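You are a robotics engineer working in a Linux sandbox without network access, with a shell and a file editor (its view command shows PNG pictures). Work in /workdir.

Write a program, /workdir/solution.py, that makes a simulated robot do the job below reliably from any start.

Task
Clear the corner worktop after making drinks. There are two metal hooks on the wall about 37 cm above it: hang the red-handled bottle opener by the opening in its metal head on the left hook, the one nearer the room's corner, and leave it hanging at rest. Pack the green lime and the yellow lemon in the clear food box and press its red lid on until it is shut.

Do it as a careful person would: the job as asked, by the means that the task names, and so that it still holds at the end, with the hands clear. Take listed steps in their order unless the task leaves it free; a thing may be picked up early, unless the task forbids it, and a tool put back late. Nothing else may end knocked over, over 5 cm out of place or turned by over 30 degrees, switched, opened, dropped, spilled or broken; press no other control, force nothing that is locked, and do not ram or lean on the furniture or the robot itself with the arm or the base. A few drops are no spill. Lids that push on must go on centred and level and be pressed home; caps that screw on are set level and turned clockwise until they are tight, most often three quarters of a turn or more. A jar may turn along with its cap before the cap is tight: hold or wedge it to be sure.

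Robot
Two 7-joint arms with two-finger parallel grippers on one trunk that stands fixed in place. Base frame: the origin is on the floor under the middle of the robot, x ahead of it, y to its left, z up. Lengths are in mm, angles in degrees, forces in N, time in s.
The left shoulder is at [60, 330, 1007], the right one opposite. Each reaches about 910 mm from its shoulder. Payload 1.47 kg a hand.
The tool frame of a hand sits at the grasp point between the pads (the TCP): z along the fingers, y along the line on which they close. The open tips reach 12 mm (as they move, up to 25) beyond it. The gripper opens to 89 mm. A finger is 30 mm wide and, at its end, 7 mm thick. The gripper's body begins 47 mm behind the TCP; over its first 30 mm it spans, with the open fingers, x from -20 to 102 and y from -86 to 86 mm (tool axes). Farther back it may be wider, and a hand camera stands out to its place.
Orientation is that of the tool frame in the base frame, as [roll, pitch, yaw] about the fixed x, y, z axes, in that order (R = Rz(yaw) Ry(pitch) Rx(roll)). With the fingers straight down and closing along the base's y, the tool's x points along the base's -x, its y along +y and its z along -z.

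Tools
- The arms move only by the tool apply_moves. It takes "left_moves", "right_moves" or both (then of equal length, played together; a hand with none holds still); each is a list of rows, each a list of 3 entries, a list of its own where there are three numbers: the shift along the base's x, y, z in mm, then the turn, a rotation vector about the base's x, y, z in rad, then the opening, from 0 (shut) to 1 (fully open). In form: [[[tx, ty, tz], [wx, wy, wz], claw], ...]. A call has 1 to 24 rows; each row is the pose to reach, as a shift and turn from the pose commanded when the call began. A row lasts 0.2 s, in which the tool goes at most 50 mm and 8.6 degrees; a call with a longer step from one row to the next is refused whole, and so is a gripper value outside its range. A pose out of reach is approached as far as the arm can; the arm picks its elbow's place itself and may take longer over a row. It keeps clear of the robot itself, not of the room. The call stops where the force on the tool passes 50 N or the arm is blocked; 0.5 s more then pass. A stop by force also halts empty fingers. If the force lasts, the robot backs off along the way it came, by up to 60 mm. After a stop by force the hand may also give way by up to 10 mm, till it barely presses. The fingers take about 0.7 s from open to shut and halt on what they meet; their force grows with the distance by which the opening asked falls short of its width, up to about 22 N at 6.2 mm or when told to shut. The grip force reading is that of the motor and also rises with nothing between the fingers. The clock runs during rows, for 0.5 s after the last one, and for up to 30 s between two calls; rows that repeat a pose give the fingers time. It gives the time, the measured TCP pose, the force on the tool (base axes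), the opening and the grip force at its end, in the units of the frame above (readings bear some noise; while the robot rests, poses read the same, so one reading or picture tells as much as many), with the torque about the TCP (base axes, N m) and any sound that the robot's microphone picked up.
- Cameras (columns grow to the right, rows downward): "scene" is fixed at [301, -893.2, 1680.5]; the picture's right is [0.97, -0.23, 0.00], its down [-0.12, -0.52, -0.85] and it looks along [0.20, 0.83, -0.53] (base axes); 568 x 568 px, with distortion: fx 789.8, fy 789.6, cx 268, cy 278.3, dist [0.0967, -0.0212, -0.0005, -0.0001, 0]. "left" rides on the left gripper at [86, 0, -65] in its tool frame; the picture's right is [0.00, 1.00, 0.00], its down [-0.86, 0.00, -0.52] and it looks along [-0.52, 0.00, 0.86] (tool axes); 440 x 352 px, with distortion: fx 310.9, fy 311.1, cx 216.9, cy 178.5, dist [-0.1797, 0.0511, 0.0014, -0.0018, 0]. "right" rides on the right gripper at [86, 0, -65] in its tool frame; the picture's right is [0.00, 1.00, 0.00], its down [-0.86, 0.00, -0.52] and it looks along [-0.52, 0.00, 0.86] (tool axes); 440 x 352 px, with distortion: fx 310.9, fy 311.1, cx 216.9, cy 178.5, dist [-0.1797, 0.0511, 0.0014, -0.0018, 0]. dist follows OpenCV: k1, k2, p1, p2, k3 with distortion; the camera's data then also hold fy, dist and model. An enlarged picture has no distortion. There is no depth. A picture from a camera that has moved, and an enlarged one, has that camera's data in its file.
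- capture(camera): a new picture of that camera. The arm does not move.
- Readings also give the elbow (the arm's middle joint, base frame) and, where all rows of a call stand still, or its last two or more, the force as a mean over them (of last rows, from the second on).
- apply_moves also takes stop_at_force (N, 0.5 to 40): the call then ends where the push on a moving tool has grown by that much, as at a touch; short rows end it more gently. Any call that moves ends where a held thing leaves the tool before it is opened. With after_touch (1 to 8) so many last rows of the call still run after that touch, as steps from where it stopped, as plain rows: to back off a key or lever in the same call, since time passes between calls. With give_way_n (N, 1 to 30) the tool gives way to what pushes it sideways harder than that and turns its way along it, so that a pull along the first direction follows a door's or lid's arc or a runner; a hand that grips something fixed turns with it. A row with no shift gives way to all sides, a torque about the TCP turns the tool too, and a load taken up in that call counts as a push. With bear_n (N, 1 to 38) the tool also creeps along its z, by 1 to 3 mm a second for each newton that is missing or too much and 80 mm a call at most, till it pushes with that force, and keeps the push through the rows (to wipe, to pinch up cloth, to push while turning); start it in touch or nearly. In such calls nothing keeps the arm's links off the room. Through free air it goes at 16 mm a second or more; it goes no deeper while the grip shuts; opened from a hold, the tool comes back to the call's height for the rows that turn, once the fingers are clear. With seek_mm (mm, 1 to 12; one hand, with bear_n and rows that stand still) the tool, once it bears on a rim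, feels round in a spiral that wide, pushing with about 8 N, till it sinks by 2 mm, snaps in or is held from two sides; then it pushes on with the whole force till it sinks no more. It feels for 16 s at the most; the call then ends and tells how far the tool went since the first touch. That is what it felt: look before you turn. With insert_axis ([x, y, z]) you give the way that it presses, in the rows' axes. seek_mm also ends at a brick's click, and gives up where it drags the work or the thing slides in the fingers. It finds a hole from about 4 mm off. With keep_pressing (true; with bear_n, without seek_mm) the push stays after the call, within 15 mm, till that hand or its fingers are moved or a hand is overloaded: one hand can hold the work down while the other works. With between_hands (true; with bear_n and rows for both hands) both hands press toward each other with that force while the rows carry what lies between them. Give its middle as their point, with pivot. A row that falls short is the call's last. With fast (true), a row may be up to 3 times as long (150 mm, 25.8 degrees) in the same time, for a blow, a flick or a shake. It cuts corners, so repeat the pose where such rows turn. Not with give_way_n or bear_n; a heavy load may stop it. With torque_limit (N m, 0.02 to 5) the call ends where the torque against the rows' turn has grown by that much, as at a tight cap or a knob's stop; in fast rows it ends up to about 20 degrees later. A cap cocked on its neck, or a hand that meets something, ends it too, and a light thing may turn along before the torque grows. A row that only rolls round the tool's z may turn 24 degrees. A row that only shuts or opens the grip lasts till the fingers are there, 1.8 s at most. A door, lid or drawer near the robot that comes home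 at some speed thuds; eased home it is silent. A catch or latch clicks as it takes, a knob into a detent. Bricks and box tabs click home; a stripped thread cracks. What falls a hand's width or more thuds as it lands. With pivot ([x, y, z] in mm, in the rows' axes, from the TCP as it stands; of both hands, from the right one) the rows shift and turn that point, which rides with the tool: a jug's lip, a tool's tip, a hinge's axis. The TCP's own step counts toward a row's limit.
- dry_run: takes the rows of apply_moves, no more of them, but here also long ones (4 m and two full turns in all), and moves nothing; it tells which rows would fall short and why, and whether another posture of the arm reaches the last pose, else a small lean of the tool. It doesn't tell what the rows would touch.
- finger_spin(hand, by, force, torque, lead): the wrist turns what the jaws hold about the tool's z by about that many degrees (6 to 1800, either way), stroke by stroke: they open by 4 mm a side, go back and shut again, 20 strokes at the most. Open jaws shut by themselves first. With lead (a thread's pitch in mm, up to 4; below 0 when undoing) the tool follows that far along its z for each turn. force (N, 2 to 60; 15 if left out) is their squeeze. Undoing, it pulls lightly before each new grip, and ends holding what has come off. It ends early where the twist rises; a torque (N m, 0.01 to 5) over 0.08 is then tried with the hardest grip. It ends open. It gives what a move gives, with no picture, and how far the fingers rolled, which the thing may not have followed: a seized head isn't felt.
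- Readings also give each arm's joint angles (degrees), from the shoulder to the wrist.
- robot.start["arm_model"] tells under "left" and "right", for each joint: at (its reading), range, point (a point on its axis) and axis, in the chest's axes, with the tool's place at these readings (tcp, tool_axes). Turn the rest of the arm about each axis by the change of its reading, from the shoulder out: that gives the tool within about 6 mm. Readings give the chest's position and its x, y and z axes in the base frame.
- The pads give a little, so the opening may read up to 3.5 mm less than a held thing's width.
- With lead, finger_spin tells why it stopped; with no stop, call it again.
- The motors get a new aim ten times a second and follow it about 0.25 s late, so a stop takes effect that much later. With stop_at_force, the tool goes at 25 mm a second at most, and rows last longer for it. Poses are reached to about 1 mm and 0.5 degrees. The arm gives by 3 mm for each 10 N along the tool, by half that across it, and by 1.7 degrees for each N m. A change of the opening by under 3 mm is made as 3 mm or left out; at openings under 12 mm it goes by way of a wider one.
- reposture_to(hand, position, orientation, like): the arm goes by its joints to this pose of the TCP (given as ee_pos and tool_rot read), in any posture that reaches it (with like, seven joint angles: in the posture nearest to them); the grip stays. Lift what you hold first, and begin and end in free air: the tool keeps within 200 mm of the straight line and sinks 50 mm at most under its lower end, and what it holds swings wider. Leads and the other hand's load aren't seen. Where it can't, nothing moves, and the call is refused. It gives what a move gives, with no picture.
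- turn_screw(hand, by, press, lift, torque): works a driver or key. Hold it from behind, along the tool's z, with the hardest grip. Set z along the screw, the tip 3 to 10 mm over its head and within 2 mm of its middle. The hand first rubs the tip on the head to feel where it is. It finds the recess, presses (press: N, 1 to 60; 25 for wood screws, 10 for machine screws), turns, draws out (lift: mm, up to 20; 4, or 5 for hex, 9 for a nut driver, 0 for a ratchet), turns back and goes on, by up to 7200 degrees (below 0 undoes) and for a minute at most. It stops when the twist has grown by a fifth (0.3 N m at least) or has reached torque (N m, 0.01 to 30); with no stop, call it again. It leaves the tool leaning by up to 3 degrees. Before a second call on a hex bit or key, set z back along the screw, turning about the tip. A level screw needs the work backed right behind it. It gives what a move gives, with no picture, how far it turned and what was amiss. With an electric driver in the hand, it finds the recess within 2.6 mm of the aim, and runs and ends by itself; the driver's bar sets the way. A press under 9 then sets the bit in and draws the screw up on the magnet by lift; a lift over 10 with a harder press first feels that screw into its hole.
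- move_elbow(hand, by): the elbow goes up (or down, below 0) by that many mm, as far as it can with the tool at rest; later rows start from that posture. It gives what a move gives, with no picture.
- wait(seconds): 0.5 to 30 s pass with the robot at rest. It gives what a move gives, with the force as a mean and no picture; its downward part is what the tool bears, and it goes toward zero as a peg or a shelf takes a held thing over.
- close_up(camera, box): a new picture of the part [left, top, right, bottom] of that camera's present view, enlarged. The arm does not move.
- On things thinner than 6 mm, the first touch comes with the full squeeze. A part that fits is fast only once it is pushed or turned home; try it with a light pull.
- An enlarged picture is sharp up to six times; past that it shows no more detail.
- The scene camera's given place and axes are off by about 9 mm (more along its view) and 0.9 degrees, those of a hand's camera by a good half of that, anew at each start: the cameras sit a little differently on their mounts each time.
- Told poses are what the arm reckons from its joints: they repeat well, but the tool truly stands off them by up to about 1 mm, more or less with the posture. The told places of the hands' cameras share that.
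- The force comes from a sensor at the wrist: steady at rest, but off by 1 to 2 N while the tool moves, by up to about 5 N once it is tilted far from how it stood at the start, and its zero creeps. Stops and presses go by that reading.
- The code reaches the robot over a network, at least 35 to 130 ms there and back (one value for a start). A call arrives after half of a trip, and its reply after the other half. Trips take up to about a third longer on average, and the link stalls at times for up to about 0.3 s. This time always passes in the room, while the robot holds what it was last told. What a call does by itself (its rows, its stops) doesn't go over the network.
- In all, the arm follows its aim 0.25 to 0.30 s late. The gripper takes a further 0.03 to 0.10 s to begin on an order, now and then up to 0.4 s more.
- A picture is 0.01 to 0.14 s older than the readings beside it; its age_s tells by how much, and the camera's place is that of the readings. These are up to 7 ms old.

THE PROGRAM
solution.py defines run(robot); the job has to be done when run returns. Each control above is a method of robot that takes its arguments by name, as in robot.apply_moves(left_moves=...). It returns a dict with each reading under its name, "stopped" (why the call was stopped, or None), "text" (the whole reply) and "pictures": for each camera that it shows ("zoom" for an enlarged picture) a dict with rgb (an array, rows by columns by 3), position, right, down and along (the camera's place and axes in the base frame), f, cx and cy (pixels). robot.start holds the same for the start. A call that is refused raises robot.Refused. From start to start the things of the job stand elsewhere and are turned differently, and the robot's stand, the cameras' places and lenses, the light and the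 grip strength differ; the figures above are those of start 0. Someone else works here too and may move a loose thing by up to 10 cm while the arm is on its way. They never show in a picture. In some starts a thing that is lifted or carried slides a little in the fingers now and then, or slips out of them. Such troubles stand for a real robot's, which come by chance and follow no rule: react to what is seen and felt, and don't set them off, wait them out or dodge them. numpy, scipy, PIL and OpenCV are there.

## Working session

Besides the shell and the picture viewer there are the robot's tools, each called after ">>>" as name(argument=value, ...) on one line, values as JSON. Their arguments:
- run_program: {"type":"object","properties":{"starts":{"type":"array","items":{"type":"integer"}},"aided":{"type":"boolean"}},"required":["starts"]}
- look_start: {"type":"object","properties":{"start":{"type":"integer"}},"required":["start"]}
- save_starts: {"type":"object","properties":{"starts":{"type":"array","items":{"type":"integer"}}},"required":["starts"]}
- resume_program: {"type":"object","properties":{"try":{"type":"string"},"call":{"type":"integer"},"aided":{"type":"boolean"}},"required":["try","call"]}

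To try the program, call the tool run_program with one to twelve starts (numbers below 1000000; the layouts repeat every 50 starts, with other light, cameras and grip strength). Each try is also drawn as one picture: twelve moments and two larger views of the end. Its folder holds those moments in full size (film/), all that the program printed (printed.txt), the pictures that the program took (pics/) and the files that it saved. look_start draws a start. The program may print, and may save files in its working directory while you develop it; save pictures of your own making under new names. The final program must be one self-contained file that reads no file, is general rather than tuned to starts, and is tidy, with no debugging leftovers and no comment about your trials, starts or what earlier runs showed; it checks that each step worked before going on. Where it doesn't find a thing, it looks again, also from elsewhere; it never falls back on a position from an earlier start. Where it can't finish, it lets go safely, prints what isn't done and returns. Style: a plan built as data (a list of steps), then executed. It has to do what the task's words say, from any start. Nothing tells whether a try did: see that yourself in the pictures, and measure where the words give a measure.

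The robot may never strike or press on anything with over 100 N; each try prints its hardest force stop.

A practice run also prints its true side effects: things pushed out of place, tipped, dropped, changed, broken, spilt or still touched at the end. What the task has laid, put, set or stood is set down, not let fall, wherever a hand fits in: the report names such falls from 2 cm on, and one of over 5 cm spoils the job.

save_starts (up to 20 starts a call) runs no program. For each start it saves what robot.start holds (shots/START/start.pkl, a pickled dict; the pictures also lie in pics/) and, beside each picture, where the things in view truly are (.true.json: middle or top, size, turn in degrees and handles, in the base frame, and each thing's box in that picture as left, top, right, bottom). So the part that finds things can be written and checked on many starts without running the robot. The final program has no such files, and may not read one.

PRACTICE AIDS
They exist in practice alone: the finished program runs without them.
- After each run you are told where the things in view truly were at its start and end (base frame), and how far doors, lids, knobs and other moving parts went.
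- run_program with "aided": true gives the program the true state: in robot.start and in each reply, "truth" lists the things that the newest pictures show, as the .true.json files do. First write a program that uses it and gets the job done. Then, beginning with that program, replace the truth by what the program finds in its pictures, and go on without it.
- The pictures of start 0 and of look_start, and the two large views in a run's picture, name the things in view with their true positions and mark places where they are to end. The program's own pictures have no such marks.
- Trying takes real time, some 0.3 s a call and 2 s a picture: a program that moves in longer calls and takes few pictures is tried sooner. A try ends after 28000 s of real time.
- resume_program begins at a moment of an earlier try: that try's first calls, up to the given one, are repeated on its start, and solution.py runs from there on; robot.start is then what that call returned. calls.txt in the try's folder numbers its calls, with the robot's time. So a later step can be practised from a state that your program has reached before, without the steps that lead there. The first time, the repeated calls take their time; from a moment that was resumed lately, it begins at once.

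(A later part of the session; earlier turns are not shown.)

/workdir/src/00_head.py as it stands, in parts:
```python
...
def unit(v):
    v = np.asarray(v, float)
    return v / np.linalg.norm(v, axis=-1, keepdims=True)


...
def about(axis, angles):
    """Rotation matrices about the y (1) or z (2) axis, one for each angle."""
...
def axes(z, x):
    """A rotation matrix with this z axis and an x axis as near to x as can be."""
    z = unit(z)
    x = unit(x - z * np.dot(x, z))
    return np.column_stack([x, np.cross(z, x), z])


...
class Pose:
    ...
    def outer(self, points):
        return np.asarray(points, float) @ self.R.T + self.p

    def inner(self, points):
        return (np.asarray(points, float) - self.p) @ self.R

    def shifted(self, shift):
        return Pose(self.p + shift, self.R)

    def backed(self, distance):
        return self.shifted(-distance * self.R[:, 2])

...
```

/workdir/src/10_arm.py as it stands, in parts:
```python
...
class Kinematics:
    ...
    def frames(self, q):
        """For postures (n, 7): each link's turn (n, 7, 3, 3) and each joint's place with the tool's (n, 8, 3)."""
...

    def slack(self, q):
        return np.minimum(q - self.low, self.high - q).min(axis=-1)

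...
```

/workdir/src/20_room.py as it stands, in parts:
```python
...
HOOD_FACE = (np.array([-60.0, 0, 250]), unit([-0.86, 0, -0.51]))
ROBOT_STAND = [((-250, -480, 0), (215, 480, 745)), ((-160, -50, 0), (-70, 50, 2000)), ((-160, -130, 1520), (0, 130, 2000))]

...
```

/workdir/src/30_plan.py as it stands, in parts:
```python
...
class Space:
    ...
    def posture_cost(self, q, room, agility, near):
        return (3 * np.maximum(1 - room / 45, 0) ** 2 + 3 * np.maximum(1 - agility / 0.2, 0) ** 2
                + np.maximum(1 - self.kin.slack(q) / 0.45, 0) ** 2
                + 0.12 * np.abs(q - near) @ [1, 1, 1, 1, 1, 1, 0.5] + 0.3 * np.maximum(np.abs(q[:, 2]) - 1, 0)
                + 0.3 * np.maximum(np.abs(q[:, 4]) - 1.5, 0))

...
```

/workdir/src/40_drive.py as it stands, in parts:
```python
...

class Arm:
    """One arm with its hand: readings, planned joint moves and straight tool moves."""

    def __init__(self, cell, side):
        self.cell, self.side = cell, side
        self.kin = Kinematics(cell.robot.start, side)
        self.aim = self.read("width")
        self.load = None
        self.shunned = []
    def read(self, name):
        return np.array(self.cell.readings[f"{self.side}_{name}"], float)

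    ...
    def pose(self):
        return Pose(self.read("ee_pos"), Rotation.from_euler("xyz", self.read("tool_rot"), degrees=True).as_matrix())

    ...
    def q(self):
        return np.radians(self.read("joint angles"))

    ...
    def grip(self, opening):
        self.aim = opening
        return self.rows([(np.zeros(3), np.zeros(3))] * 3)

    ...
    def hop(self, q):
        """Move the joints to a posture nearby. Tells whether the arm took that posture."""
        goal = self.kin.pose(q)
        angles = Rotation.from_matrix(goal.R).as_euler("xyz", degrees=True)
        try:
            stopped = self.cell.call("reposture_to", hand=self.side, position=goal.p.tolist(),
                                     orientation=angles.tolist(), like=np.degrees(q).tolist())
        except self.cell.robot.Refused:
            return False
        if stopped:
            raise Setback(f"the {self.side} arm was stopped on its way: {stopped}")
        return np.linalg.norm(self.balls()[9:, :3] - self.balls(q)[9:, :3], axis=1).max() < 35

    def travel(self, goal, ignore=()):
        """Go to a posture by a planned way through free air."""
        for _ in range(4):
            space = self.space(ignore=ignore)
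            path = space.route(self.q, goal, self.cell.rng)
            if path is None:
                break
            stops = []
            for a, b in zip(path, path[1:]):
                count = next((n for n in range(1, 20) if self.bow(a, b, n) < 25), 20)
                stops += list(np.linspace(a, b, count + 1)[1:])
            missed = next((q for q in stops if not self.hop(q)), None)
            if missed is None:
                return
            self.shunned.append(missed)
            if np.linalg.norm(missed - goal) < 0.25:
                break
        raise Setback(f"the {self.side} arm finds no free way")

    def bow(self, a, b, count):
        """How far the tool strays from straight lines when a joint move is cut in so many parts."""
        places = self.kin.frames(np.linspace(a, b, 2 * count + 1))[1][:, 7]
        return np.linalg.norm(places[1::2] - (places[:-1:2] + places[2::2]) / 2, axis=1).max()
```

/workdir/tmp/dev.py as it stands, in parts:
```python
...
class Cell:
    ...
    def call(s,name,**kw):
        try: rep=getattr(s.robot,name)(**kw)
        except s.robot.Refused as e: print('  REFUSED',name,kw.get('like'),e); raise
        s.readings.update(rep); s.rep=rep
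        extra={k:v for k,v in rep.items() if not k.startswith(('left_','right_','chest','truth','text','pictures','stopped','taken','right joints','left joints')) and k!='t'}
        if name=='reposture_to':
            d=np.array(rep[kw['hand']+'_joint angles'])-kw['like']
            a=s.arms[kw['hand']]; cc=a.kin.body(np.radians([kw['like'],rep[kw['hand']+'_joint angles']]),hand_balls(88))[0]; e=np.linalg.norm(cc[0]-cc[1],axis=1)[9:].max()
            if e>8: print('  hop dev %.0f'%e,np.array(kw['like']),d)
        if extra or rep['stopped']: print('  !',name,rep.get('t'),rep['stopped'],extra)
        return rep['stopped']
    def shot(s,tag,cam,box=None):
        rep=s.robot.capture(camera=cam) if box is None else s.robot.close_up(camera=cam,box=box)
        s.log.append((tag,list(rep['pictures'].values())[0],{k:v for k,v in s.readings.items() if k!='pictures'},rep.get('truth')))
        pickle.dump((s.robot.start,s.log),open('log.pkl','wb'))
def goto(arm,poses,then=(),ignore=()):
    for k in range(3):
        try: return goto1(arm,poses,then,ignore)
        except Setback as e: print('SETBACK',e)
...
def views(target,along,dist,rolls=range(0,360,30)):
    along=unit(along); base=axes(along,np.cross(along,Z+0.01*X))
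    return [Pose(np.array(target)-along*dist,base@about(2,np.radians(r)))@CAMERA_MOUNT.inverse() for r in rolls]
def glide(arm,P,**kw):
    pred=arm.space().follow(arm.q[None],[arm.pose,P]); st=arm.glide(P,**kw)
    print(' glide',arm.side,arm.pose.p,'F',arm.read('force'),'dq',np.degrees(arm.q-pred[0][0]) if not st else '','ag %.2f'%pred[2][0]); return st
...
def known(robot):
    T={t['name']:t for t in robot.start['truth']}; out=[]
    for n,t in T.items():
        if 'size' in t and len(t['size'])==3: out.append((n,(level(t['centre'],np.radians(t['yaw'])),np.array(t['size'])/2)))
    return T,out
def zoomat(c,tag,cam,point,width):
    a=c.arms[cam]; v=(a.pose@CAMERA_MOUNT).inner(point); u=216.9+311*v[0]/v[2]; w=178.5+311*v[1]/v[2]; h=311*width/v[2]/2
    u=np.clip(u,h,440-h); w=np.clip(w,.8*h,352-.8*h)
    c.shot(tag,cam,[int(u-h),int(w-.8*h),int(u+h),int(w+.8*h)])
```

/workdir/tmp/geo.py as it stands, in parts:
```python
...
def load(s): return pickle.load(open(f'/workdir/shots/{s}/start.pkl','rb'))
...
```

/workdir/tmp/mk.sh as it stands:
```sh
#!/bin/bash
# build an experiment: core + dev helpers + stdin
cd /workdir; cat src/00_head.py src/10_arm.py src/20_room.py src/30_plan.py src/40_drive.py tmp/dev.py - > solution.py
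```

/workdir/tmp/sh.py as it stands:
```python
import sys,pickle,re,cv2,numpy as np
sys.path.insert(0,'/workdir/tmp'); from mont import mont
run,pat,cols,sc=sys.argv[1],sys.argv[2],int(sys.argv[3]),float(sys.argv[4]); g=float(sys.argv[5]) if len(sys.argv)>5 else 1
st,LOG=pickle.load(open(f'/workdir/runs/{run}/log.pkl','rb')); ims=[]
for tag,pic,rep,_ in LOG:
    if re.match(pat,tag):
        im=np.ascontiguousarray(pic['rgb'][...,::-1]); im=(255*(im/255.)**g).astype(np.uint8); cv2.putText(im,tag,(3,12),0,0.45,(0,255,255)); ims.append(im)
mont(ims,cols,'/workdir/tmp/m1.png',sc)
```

```bash
cd /workdir && python3 - <<'E'
p='src/40_drive.py'; s=open(p).read()
s=s.replace("""                count = next((n for n in range(1, 20) if self.bow(a, b, n) < 25), 20)
                stops += list(np.linspace(a, b, count + 1)[1:])
""","""                stops += list(np.linspace(a, b, int((np.abs(b - a) / HOP).max()) + 2)[1:])
""")
s=s[:s.index("\n    def bow(")]
s=s.replace("class Arm:","HOP = np.radians([14, 14, 14, 14, 14, 14, 22])\n\n\nclass Arm:")
s=s.replace("""        angles = Rotation.from_matrix(goal.R).as_euler("xyz", degrees=True)
""","""        yaw = goal.yaw
        rest = about(2, -yaw) @ goal.R
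        angles = np.degrees([np.arctan2(-rest[1, 2], rest[1, 1]), np.arctan2(-rest[2, 0], rest[0, 0]), yaw])
""")
open(p,'w').write(s)
p='src/20_room.py'; s=open(p).read()
s=s.replace("((-160, -50, 0), (-70, 50, 2000))","((-260, -130, 0), (40, 130, 2000))")
open(p,'w').write(s)
p='tmp/dev.py'; s=open(p).read()
s=s.replace("if e>8:","if e>12:").replace("""and k!='t'}""","""and k not in ('t','stops so far')}""")
open(p,'w').write(s)
E
python3 tmp/sh.py 014_start18 hookz 3 1.3 0.9
```

```text
(no output)
```

View /workdir/tmp/m1.png

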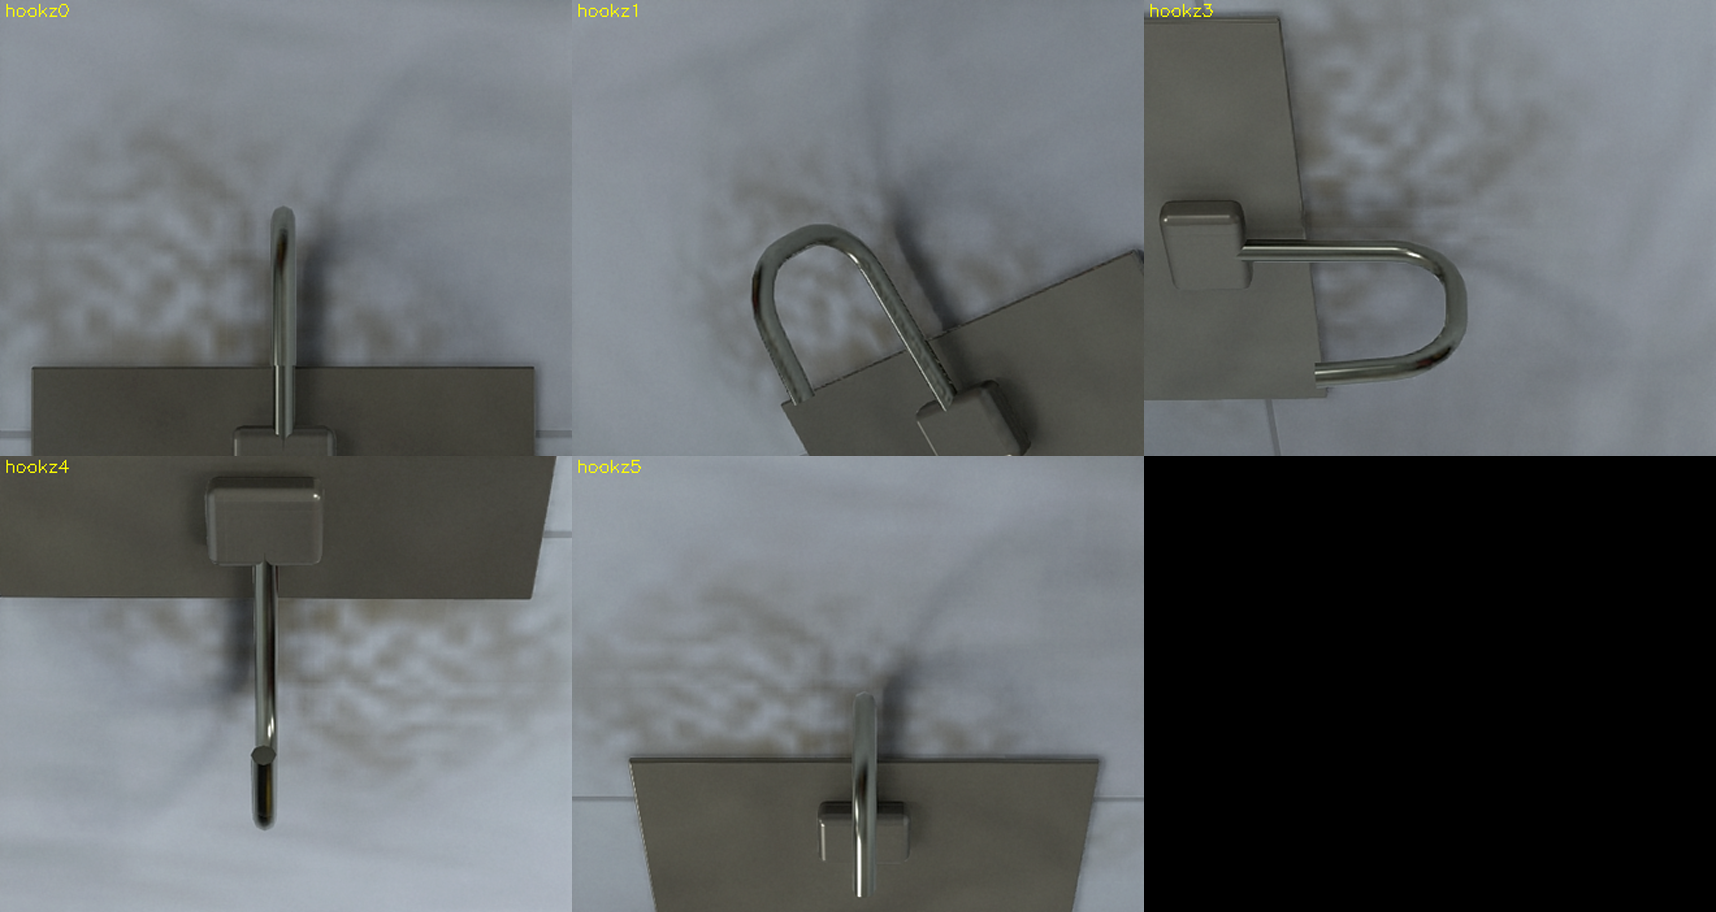

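```bash
cd /workdir && python3 tmp/sh.py 014_start18 'bottz|foodz' 4 1.1 0.9
```

```text
(no output)
```

View /workdir/tmp/m1.png

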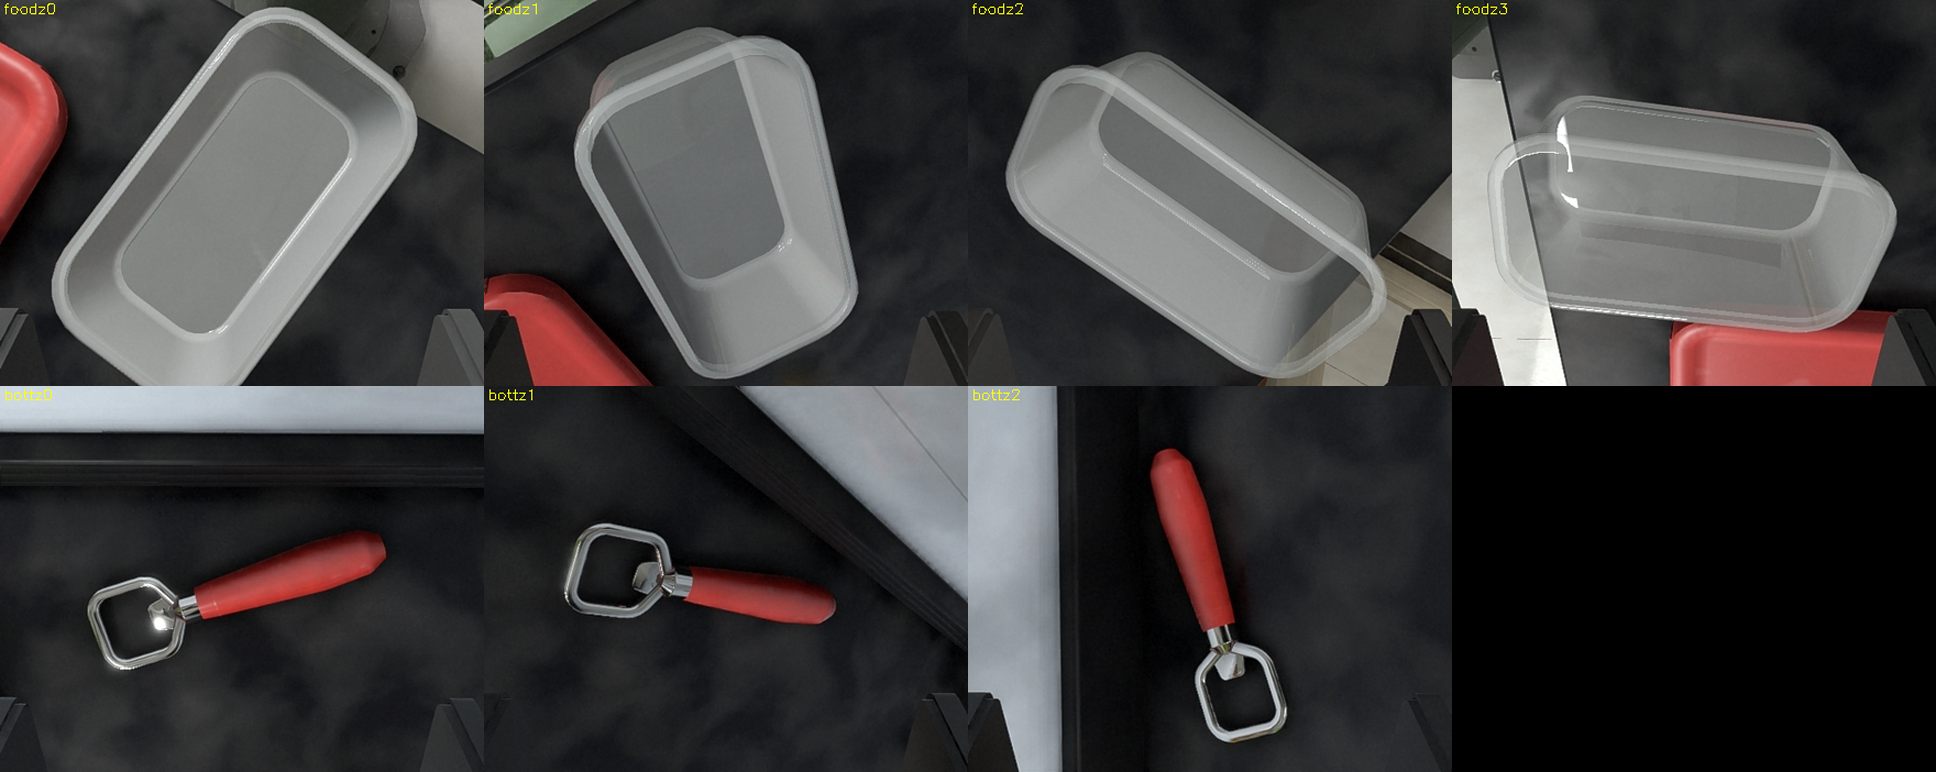

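```bash
cd /workdir && tmp/mk.sh <<'E'
def run(robot):
    off=np.array([-50,50,0]); room=Pose(np.array([877,452,800.])+off); c=Cell(robot,room); L,R=c.arms['left'],c.arms['right']
    T,c.things=known(robot); lid=np.array([509,-130,813.])+off; hook=np.array([853,158,1172.])+off
    c.things.append(('lid',(Pose(lid),np.array([85,49,14.])))); c.things.append(('hook',(Pose(hook+[10,-95,20]),np.array([18,140,45.]))))
    for k,(al,d) in enumerate((([0,0,-1],230),([0.3,1,-0.32],260),([0.05,1,-0.5],230),([1,0.1,-0.08],270),([1,0.6,-0.15],270))):
        if goto(R,views(lid,al,d,range(0,360,15))): c.shot(f'lid{k}','right'); zoomat(c,f'lidz{k}','right',lid,200)
    print(c.log[-1][3])
    def probe(P):
        R.glide(P); R.glide(P.shifted([0,0,-34]),step=2,stop_at_force=1.0); z=R.pose.p[2]-12; f=R.read('force'); R.glide(P); return z,f
    quiet=c.call
    def call(name,**kw):
        rep=getattr(robot,name)(**kw); c.readings.update(rep); return rep['stopped']
    P=goto(R,[Pose(lid+[0,-44.4,35],axes(-Z,v)) for v in (X,-X)])
    c.call=call
    for y in (0,-20,-26,-29,-32,-35,-38,-41,-44,-47,-50,-53):
        z,f=probe(Pose(lid+[0,y-44.4,35],P.R)); print('finger inner face at y',y,'z %.1f'%z,f)
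    c.call=quiet
    P=goto(R,[Pose(lid+[-44.4,0,35],axes(-Z,v)) for v in (Y,-Y)])
    c.call=call
    for x in (0,-40,-55,-60,-64,-68,-72,-76,-80,-84,-88):
        z,f=probe(Pose(lid+[x-44.4,0,35],P.R)); print('finger inner face at x',x,'z %.1f'%z,f)
    for x in (40,55,60,64,68,72,76,80,84,88):
        z,f=probe(Pose(lid+[x+44.4,0,35],P.R)); print('finger inner face at x',x,'z %.1f'%z,f)
    z,f=probe(Pose(lid+[150,0,25],P.R)); print('table %.1f'%z)
    c.shot('end','right'); print(c.log[-1][3])
E
```

```text
(no output)
```

>>> run_program(starts=[18], aided=true)

```text
start 18: the program ran to its end; ended at 223 s after 166 calls; force stops 0; side effects: none; picture: runs/016_start18/film.png
truly, at the start (base frame, mm): bottle opener middle [518.0, 436.0, 812.0], turned -162.0 degrees; left corner hook top [803.0, 208.0, 1172.0], turned -90.0 degrees; lime middle [370.0, 373.0, 823.0], turned 5.0 degrees; food box middle [386.0, 63.0, 830.0], turned 173.0 degrees; lemon middle [671.0, 39.0, 828.0], turned -2.0 degrees
truly, at the end (base frame, mm): bottle opener middle [518.0, 436.0, 812.0], turned -162.0 degrees; left corner hook top [803.0, 208.0, 1172.0], turned -90.0 degrees; lime middle [370.0, 373.0, 823.0], turned 5.0 degrees; food box middle [386.0, 63.0, 830.0], turned 173.0 degrees; lemon middle [671.0, 39.0, 828.0], turned -2.0 degrees; lid middle [453.0, -71.0, 813.0], turned 3.0 degrees; light switch middle [405.0, 490.0, 1236.0], turned to 6.0 degrees (shut -6.0, open 6.0); left pan support middle [595.0, -412.0, 835.0], turned 0.0 degrees
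truly, parts that move: right pan cupboard door turns from 0 (shut) to 100 (open) degrees: 0 at the start, 0 to 0 on the way, 0 at the end; light switch turns from -6 (shut) to 6 (open) degrees: 6 at the start, 6 to 6 on the way, 6 at the end
12 [127.1 -58.9 -83.5 130.4 -57.   66.2 -62.1] [-0.3  2.4 -0.5  0.1  1.9 -1.7 -1.3]
  hop dev 12 [129.2 -57.7 -85.1 130.  -58.2  67.6 -45.4] [-0.4  2.4 -0.6  0.3  1.7 -2.  -0.9]
  hop dev 12 [131.3 -56.5 -86.6 129.6 -59.5  68.9 -28.7] [-0.2  2.5 -0.7  0.1  1.8 -1.9 -1.2]
  hop dev 13 [133.4 -55.3 -88.1 129.2 -60.8  70.2 -12. ] [-0.1  2.6 -0.9  0.1  2.  -2.2 -1.2]
right t 122.5 cost 0.31 [414.7 -79.7 848. ] [133.3 -52.7 -89.  129.3 -58.8  68.  -13.2]
finger inner face at x 0 z 817.8 [-0.2  0.1  0.6]
finger inner face at x -40 z 816.0 [-0.4 -0.1  0.2]
finger inner face at x -55 z 814.6 [ 0.1 -0.1  0.2]
finger inner face at x -60 z 814.9 [-0.3  0.   0.3]
finger inner face at x -64 z 814.5 [-0.5 -0.2  0.9]
finger inner face at x -68 z 814.3 [-0.3  0.   0.5]
finger inner face at x -72 z 814.1 [ 0.1 -0.3  0.5]
finger inner face at x -76 z 817.0 [ 0.1 -0.1  0.1]
finger inner face at x -80 z 817.3 [-0.1 -0.4  0.5]
finger inner face at x -84 z 817.4 [-0.5 -0.1  0.4]
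finger inner face at x -88 z 816.8 [ 0.3 -0.1  0.2]
finger inner face at x 40 z 820.2 [0.1 0.1 0.3]
finger inner face at x 55 z 821.4 [ 0.  -0.3  0.3]
finger inner face at x 60 z 821.5 [-0.1 -0.3  0.5]
finger inner face at x 64 z 825.4 [ 0.  -0.5  0.6]
finger inner face at x 68 z 825.9 [ 0.  -0.3  0.2]
finger inner face at x 72 z 826.1 [-0.1 -0.4  0.4]
finger inner face at x 76 z 826.3 [-0.2 -0.3  0.5]
finger inner face at x 80 z 826.5 [0.  0.  0.5]
finger inner face at x 84 z 826.4 [ 0.1 -0.1  0.5]
finger inner face at x 88 z 819.0 [-0.4 -0.3  0.4]
table 799.9
[{'name': 'bottle opener', 'centre': [518.0, 436.0, 812.0], 'size': [140.0, 41.0, 23.0], 'yaw': -162.0, 'tilt': 0, 'foot_top_z': [800.0, 823.0], 'handles': [[548.0, 445.0, 811.0]]}, {'name': 'left corner hook', 'top': [803.0, 208.0, 1172.0], 'size': [8.0, 26.0], 'yaw': -90.0}, {'name': 'lime', 'centre': [370.0, 373.0, 823.0], 'size': [59.0, 48.0, 46.0], 'yaw': 5.0, 'tilt': 0, 'foot_top_z': [800.0, 846.0]}, {'name': 'food box', 'centre': [386.0, 63.0, 830.0], 'size': [162.0, 90.0, 61.0], 'yaw': 173.0, 'tilt': 0, 'foot_top_z': [800.0, 861.0]}, {'name': 'lemon', 'centre': [671.0, 39.0, 828.0], 'size': [84.0, 58.0, 57.0], 'yaw': -2.0, 'tilt': 0, 'foot_top_z': [800.0, 857.0]}, {'name': 'lid', 'centre': [453.0, -71.0, 813.0], 'size': [170.0, 98.0, 17.0], 'yaw': 3.0, 'tilt': 3, 'foot_top_z': [800.0, 827.0]}, {'name': 'left pan support', 'centre': [595.0, -412.0, 835.0], 'size': [210.0, 210.0, 54.0], 'yaw': 0.0, 'tilt': 0, 'foot_top_z': [808.0, 862.0]}]
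```

```bash
cd /workdir && head -12 runs/016_start18/printed.txt | cut -c1-900; python3 tmp/sh.py 016_start18 'lidz' 3 1.4 0.8
```

```text
right t 6.8 cost 0.31 [ 486.5 -106.9  943.9] [  18.6   14.6   -3.9  104.2   27.9   79.6 -129.9]
NO POSE [ 411.3 -237.5  821.7]
right t 23.8 cost 0.33 [ 482.5 -184.8  895.9] [ 11.   16.5 -11.9 114.2  42.2  80.3 105.6]
right t 37.7 cost 3.19 [ 294.1 -107.2  864.8] [  32.3  -34.4   25.9  174.8 -106.6   22.3  -18. ]
  hop dev 13 [  68.8  -63.  -107.1  164.1 -157.7   -4.6  -70. ] [ 0.1 -0.2  2.2 -0.4 -5.6  0.1  7.7]
right t 50.4 cost 1.41 [ 332.1 -189.4  862.1] [  68.9  -63.2 -104.9  163.7 -163.3   -4.5  -62.3]
[{'name': 'bottle opener', 'centre': [518.0, 436.0, 812.0], 'size': [140.0, 41.0, 23.0], 'yaw': -162.0, 'tilt': 0, 'foot_top_z': [800.0, 823.0], 'handles': [[548.0, 445.0, 811.0]]}, {'name': 'left corner hook', 'top': [803.0, 208.0, 1172.0], 'size': [8.0, 26.0], 'yaw': -90.0}, {'name': 'lime', 'centre': [370.0, 373.0, 823.0], 'size': [59.0, 48.0, 46.0], 'yaw': 5.0, 'tilt': 0, 'foot_top_z': [800.0, 846.0]}, {'name': 'food box', 'centre': [386.0, 63.0, 830.0], 'size': [162.0, 90.0, 61.0], 'yaw': 173.0, 'tilt': 0, 'foot_top_z': [800.0, 861.0]}, {'name': 'lemon', 'centre': [671.0, 39.0, 828.0], 'size': [84.0, 58.0, 57.0], 'yaw': -2.0, 'tilt': 0, 'foot_top_z': [800.0, 857.0]}, {'name': 'lid', 'centre': [459.0, -80.0, 813.0], 'size': [170.0, 98.0, 17.0], 'yaw': 0.0, 'tilt': 3, 'foot_top_z': [800.0, 827.0]}, {'name': 'left pan support', 'centre': [595.0, -412.0, 835.0], 'size': [210.0, 210.0, 5
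  hop dev 12 [ 107.1  -61.9  -88.4  150.2 -123.4   17.   -89.8] [ 0.2  2.3  0.  -0.6 -0.8 -1.7  2.2]
  hop dev 14 [ 110.6  -62.2  -87.9  145.8 -113.2   27.5  -92.6] [ 0.1  2.7 -0.3 -0.5  0.7 -2.2  1. ]
  hop dev 15 [ 114.1  -62.6  -87.3  141.3 -103.    38.   -95.4] [-0.1  2.9 -0.6 -0.2  1.1 -2.7  0.3]
  hop dev 15 [117.6 -62.9 -86.8 136.9 -92.8  48.5 -98.1] [-0.3  3.  -0.8  0.1  0.8 -3.   0.5]
right t 60.8 cost 0.82 [ 458.8 -123.9  848.5] [ 128.8  -60.2  -88.2  125.6  -64.3   74.6 -108.7]
```

View /workdir/tmp/m1.png

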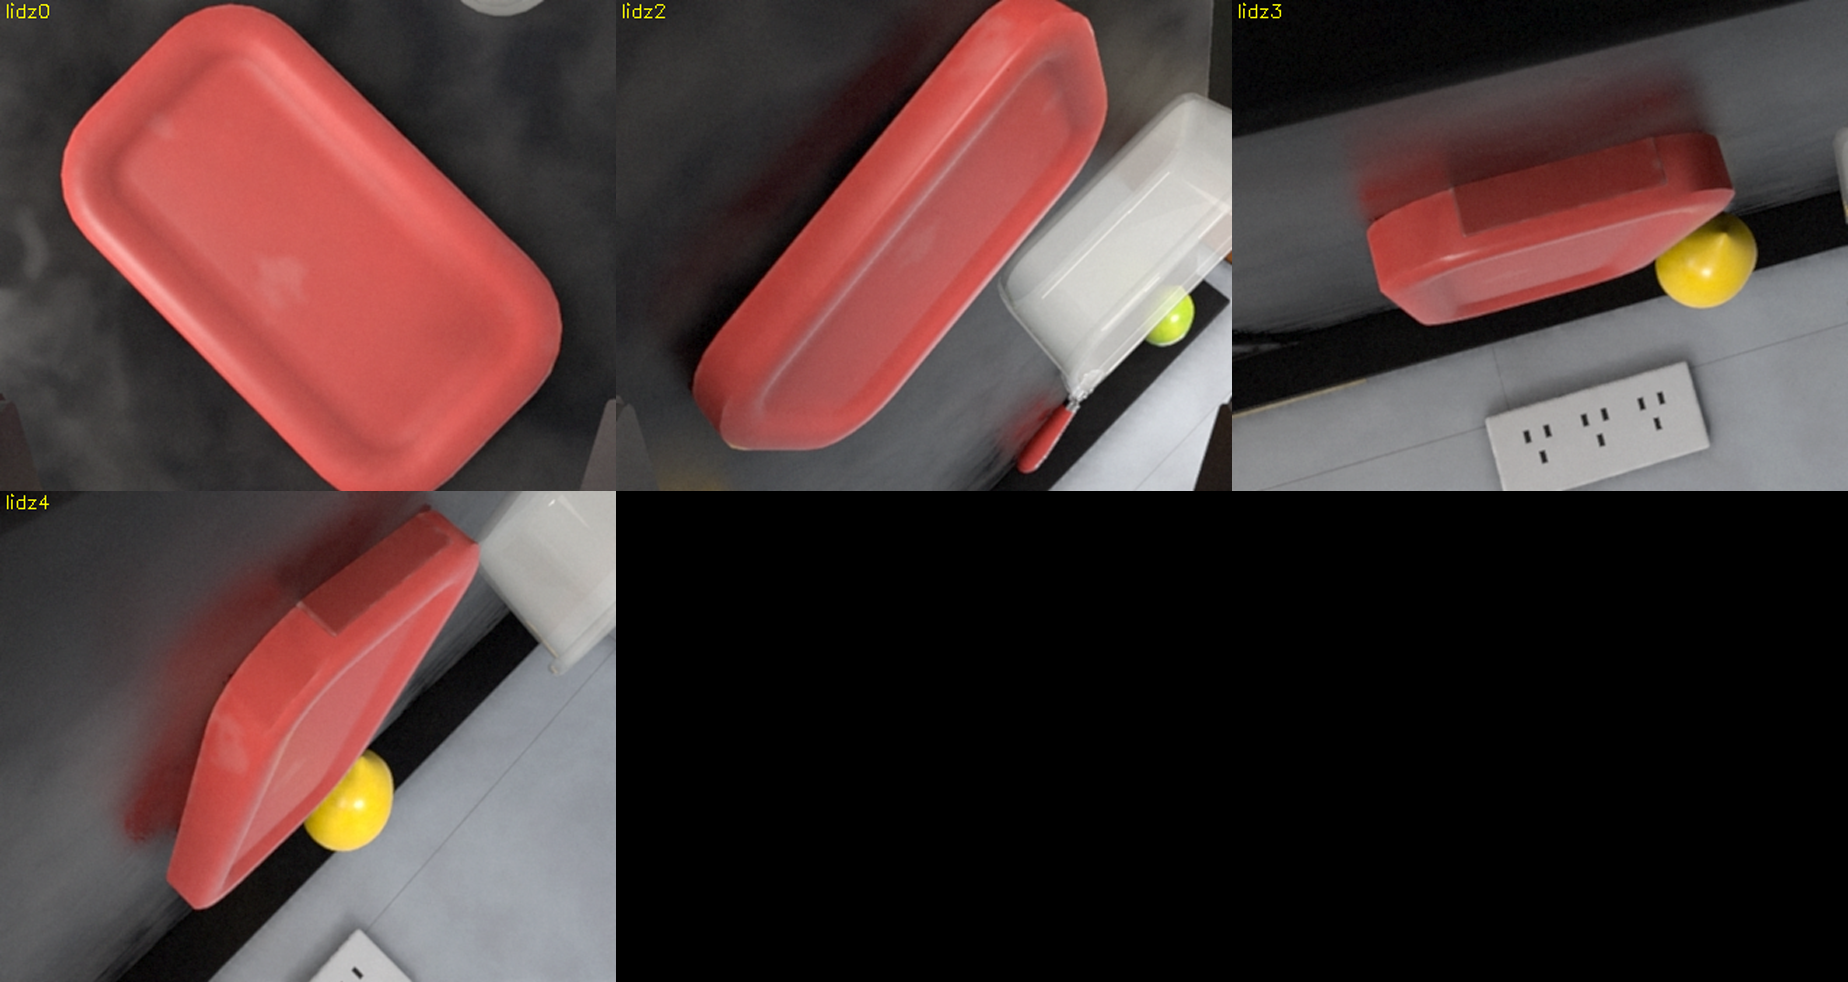

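```bash
cd /workdir && grep 'finger inner face at y' runs/016_start18/printed.txt; python3 - <<'E'
import pickle,cv2,numpy as np
st,LOG=pickle.load(open('/workdir/runs/016_start18/log.pkl','rb'))
ims=[]
for tag,pic,rep,_ in LOG:
    if tag in('lidz2','lidz4'):
        im=np.ascontiguousarray(pic['rgb'][...,::-1]); im=(255*(im/255.)**0.5).astype(np.uint8)
        up=np.array([pic['right'][2],pic['down'][2]]); a=np.degrees(np.arctan2(up[0],-up[1]))
        M=cv2.getRotationMatrix2D((220,175),a,2); M[:,2]+=[260,175]; ims.append(cv2.warpAffine(im,M,(960,700),flags=cv2.INTER_CUBIC))
cv2.imwrite('/workdir/tmp/m1.png',np.hstack(ims))
E
```

```text
finger inner face at y 0 z 818.7 [-0.1 -0.4  0.8]
finger inner face at y -20 z 818.6 [-0.1  0.1  0.3]
finger inner face at y -26 z 818.5 [ 0.  -0.1  0.4]
finger inner face at y -29 z 818.5 [ 0.  -0.3  0.4]
finger inner face at y -32 z 818.4 [ 0.1 -0.5  0.5]
finger inner face at y -35 z 818.9 [-0.4 -0.2  0.4]
finger inner face at y -38 z 821.9 [ 0.  -0.1 -0.2]
finger inner face at y -41 z 822.2 [-0.2  0.1  0.3]
finger inner face at y -44 z 821.9 [-0.1  0.   0.3]
finger inner face at y -47 z 821.9 [ 0.   0.2 -0.1]
finger inner face at y -50 z 820.3 [-0.1  0.   0.6]
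finger inner face at y -53 z 812.3 [ 0.  -0.3  0.4]
```

View /workdir/tmp/m1.png

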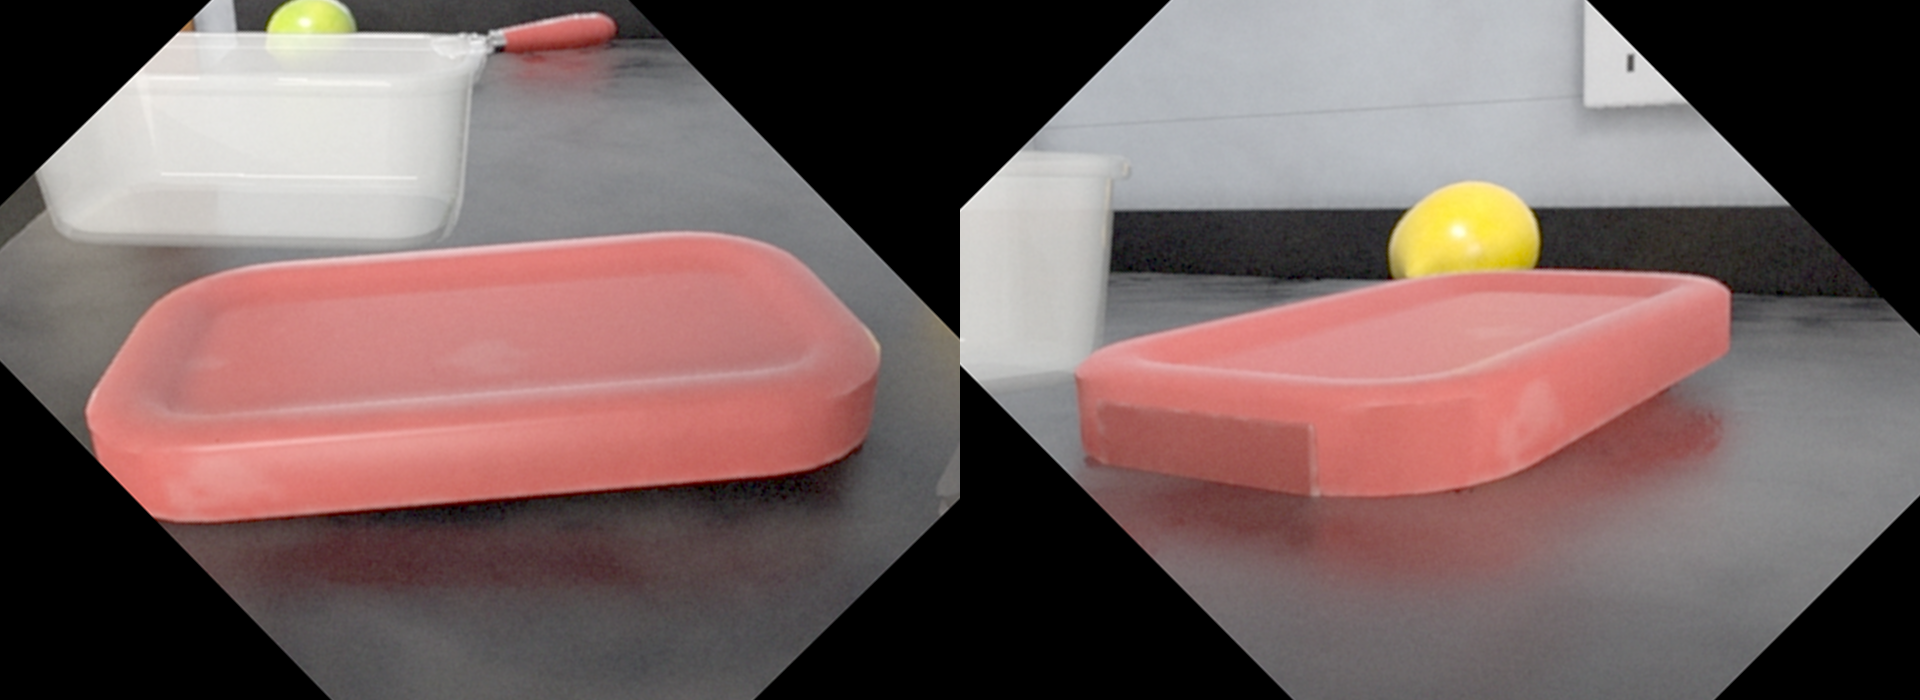

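```bash
cd /workdir && python3 - <<'E'
p='src/10_arm.py'; s=open(p).read()
s=s.replace('''    def slack(self, q):''','''    def swivel(self, q):
        """How far the elbow is turned from upright, about the line from the shoulder to the wrist."""
        places = self.frames(q)[1] - self.shoulder
        line = unit(places[:, 4])
        across = np.cross(line, Z)
        return np.arctan2((places[:, 3] * across).sum(axis=1), (places[:, 3] * np.cross(across, line)).sum(axis=1))

    def slack(self, q):''')
open(p,'w').write(s)
p='src/30_plan.py'; s=open(p).read()
s=s.replace('''                + 0.12 * np.abs(q - near) @ [1, 1, 1, 1, 1, 1, 0.5] + 0.3 * np.maximum(np.abs(q[:, 2]) - 1, 0)
                + 0.3 * np.maximum(np.abs(q[:, 4]) - 1.5, 0))''','''                + 0.08 * np.abs(q - near) @ [1, 1, 1, 1, 1, 1, 0.5] + 0.5 * self.kin.swivel(q) ** 2
                + np.maximum(np.abs(q[:, [0, 2, 4, 5]]) - [1.6, 1.4, 1.5, 2.1], 0).sum(axis=1))''')
open(p,'w').write(s)
p='tmp/dev.py'; s=open(p).read()
s+='''
def tru(c,name):
    for t in c.log[-1][3]:
        if t['name']==name: return t
'''
open(p,'w').write(s)
E
tmp/mk.sh <<'E'
def run(robot):
    off=np.array([-50,50,0]); room=Pose(np.array([877,452,800.])+off); c=Cell(robot,room); L,R=c.arms['left'],c.arms['right']
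    T,c.things=known(robot); lid=np.array([509,-130,813.])+off; hook=np.array([853,158,1172.])+off
    c.things.append(('lid',(Pose(lid),np.array([85,49,14.])))); c.things.append(('hook',(Pose(hook+[10,-95,20]),np.array([18,140,45.]))))
    goto(L,views(lid+[0,-30,30],[-0.6,-0.7,-0.3],330))
    tilt=about(1,np.radians(-3.3)); LP=Pose(lid,tilt)
    R.grip(24)
    G=LP@Pose(np.array([0,-42.5,5.5+24.]),axes(-Z,-X))
    goto(R,[G.backed(30)],[lambda p:G],ignore=['lid'])
    glide(R,G.backed(10)); glide(R,G.backed(-6),step=1.5,stop_at_force=1.5); print('touch',LP.inner(R.pose.p),R.read('width'))
    c.shot('a','right'); zoomat(c,'az','left',R.pose.outer([0,0,20]),120)
    glide(R,R.pose.backed(0.5)); R.grip(0); print('grip',R.read('width'),R.read('gripper_force'),R.read('force'),LP.inner(R.pose.p))
    c.shot('b','right'); zoomat(c,'bz','left',R.pose.outer([0,0,20]),120)
    glide(R,R.pose.shifted([0,0,30]),step=5); print('lift',R.read('width'),R.read('gripper_force'),R.read('force'),R.read('ft_torque'))
    c.shot('c','right'); print(tru(c,'lid')); zoomat(c,'cz','left',R.pose.outer([0,0,20]),220)
    glide(R,R.pose.shifted([0,0,60]),step=15); print('lift',R.read('width'),R.read('gripper_force'),R.read('force'))
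    c.shot('d','right'); print(tru(c,'lid')); c.shot('dz','left'); print(c.log[-1][3])
    robot.wait(seconds=20); c.shot('e','right'); print(tru(c,'lid'))
E
```

```text
(no output)
```

>>> run_program(starts=[18], aided=true)

```text
start 18: the program ran to its end; ended at 51 s after 32 calls; force stops 0; side effects: food box/cap is still touched; picture: runs/017_start18/film.png
truly, at the start (base frame, mm): bottle opener middle [518.0, 436.0, 812.0], turned -162.0 degrees; left corner hook top [803.0, 208.0, 1172.0], turned -90.0 degrees; lime middle [370.0, 373.0, 823.0], turned 5.0 degrees; food box middle [386.0, 63.0, 830.0], turned 173.0 degrees; lemon middle [671.0, 39.0, 828.0], turned -2.0 degrees
truly, at the end (base frame, mm): bottle opener middle [518.0, 436.0, 812.0], turned -162.0 degrees; left corner hook top [803.0, 208.0, 1172.0], turned -90.0 degrees; food box middle [386.0, 63.0, 830.0], turned 173.0 degrees; lemon middle [671.0, 39.0, 828.0], turned -2.0 degrees; lid middle [459.0, -79.0, 904.0], turned 0.0 degrees; left burner cap middle [595.0, -412.0, 841.0], turned 0.0 degrees; left pan support middle [595.0, -412.0, 835.0], turned 0.0 degrees
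t 11.1 cost 0.40 [579.7  60.3 946.9] [ 29.5  29.4 -23.5  90.9  56.8  82.3  18.1]
right t 19.9 cost 0.24 [ 455.4 -122.6  872.5] [  31.     1.3   -2.7  133.    -2.4   42.9 -150. ]
 glide right [ 456.2 -122.5  851.8] F [ 0.1  0.  -0.2] dq [-0.2 -0.1  0.2  0.4  0.2 -0.4 -0.2] ag 0.40
  ! apply_moves 23.1 stopped in row 9 (right hand): the force on the tool changed by as much as was asked; the commanded pose now lies on the row's line, as far along as the tool got {}
 glide right [ 457.5 -122.1  842.7] F [0.2 0.  0.3] dq  ag 0.38
touch [  0.2 -42.1  29.7] 23.6
 glide right [ 457.5 -122.1  842.7] F [ 0.1  0.  -0.1] dq [-0.   0.1 -0.   0.1 -0.1 -0.1  0.1] ag 0.39
grip 12.0 26.6 [-0.4 -0.5  1. ] [  0.3 -42.4  29.9]
 glide right [ 457.6 -122.3  873.8] F [ 0.2 -0.1 -0.5] dq [-0.2 -0.1  0.3 -0.  -0.1  0.1  0.1] ag 0.39
lift 12.0 26.8 [ 0.2 -0.1 -0.5] [ 0.  0. -0.]
{'name': 'lid', 'centre': [459.0, -79.0, 844.0], 'size': [170.0, 98.0, 17.0], 'yaw': 0.0, 'tilt': 3, 'foot_top_z': [831.0, 858.0]}
 glide right [ 457.4 -122.6  933.4] F [ 0.3  0.  -0.3] dq [-0.3  0.   0.3  0.1 -0.  -0.1 -0. ] ag 0.43
lift 12.0 27.1 [ 0.3  0.  -0.3]
{'name': 'lid', 'centre': [459.0, -79.0, 904.0], 'size': [170.0, 98.0, 17.0], 'yaw': 0.0, 'tilt': 3, 'foot_top_z': [891.0, 918.0]}
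[{'name': 'bottle opener', 'centre': [518.0, 436.0, 812.0], 'size': [140.0, 41.0, 23.0], 'yaw': -162.0, 'tilt': 0, 'foot_top_z': [800.0, 823.0], 'handles': [[548.0, 445.0, 811.0]]}, {'name': 'left corner hook', 'top': [803.0, 208.0, 1172.0], 'size': [8.0, 26.0], 'yaw': -90.0}, {'name': 'lime', 'centre': [370.0, 373.0, 823.0], 'size': [59.0, 48.0, 46.0], 'yaw': 5.0, 'tilt': 0, 'foot_top_z': [800.0, 846.0]}, {'name': 'food box', 'centre': [386.0, 63.0, 830.0], 'size': [162.0, 90.0, 61.0], 'yaw': 173.0, 'tilt': 0, 'foot_top_z': [800.0, 861.0]}, {'name': 'lemon', 'centre': [671.0, 39.0, 828.0], 'size': [84.0, 58.0, 57.0], 'yaw': -2.0, 'tilt': 0, 'foot_top_z': [800.0, 857.0]}, {'name': 'lid', 'centre': [459.0, -79.0, 904.0], 'size': [170.0, 98.0, 17.0], 'yaw': 0.0, 'tilt': 3, 'foot_top_z': [891.0, 918.0]}, {'name': 'left burner cap', 'centre': [595.0, -412.0, 841.0], 'size': [126.0, 126.0, 17.0], 'yaw': 0.0, 'tilt': 0, 'foot_top_z': [833.0, 850.0]}, {'name': 'left pan support', 'centre': [595.0, -412.0, 835.0], 'size': [210.0, 210.0, 54.0], 'yaw': 0.0, 'tilt': 0, 'foot_top_z': [808.0, 862.0]}]
{'name': 'lid', 'centre': [459.0, -79.0, 904.0], 'size': [170.0, 98.0, 17.0], 'yaw': 0.0, 'tilt': 3, 'foot_top_z': [890.0, 917.0]}
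```

```bash
cd /workdir && python3 tmp/sh.py 017_start18 '.' 4 1.1 0.8
```

```text
(no output)
```

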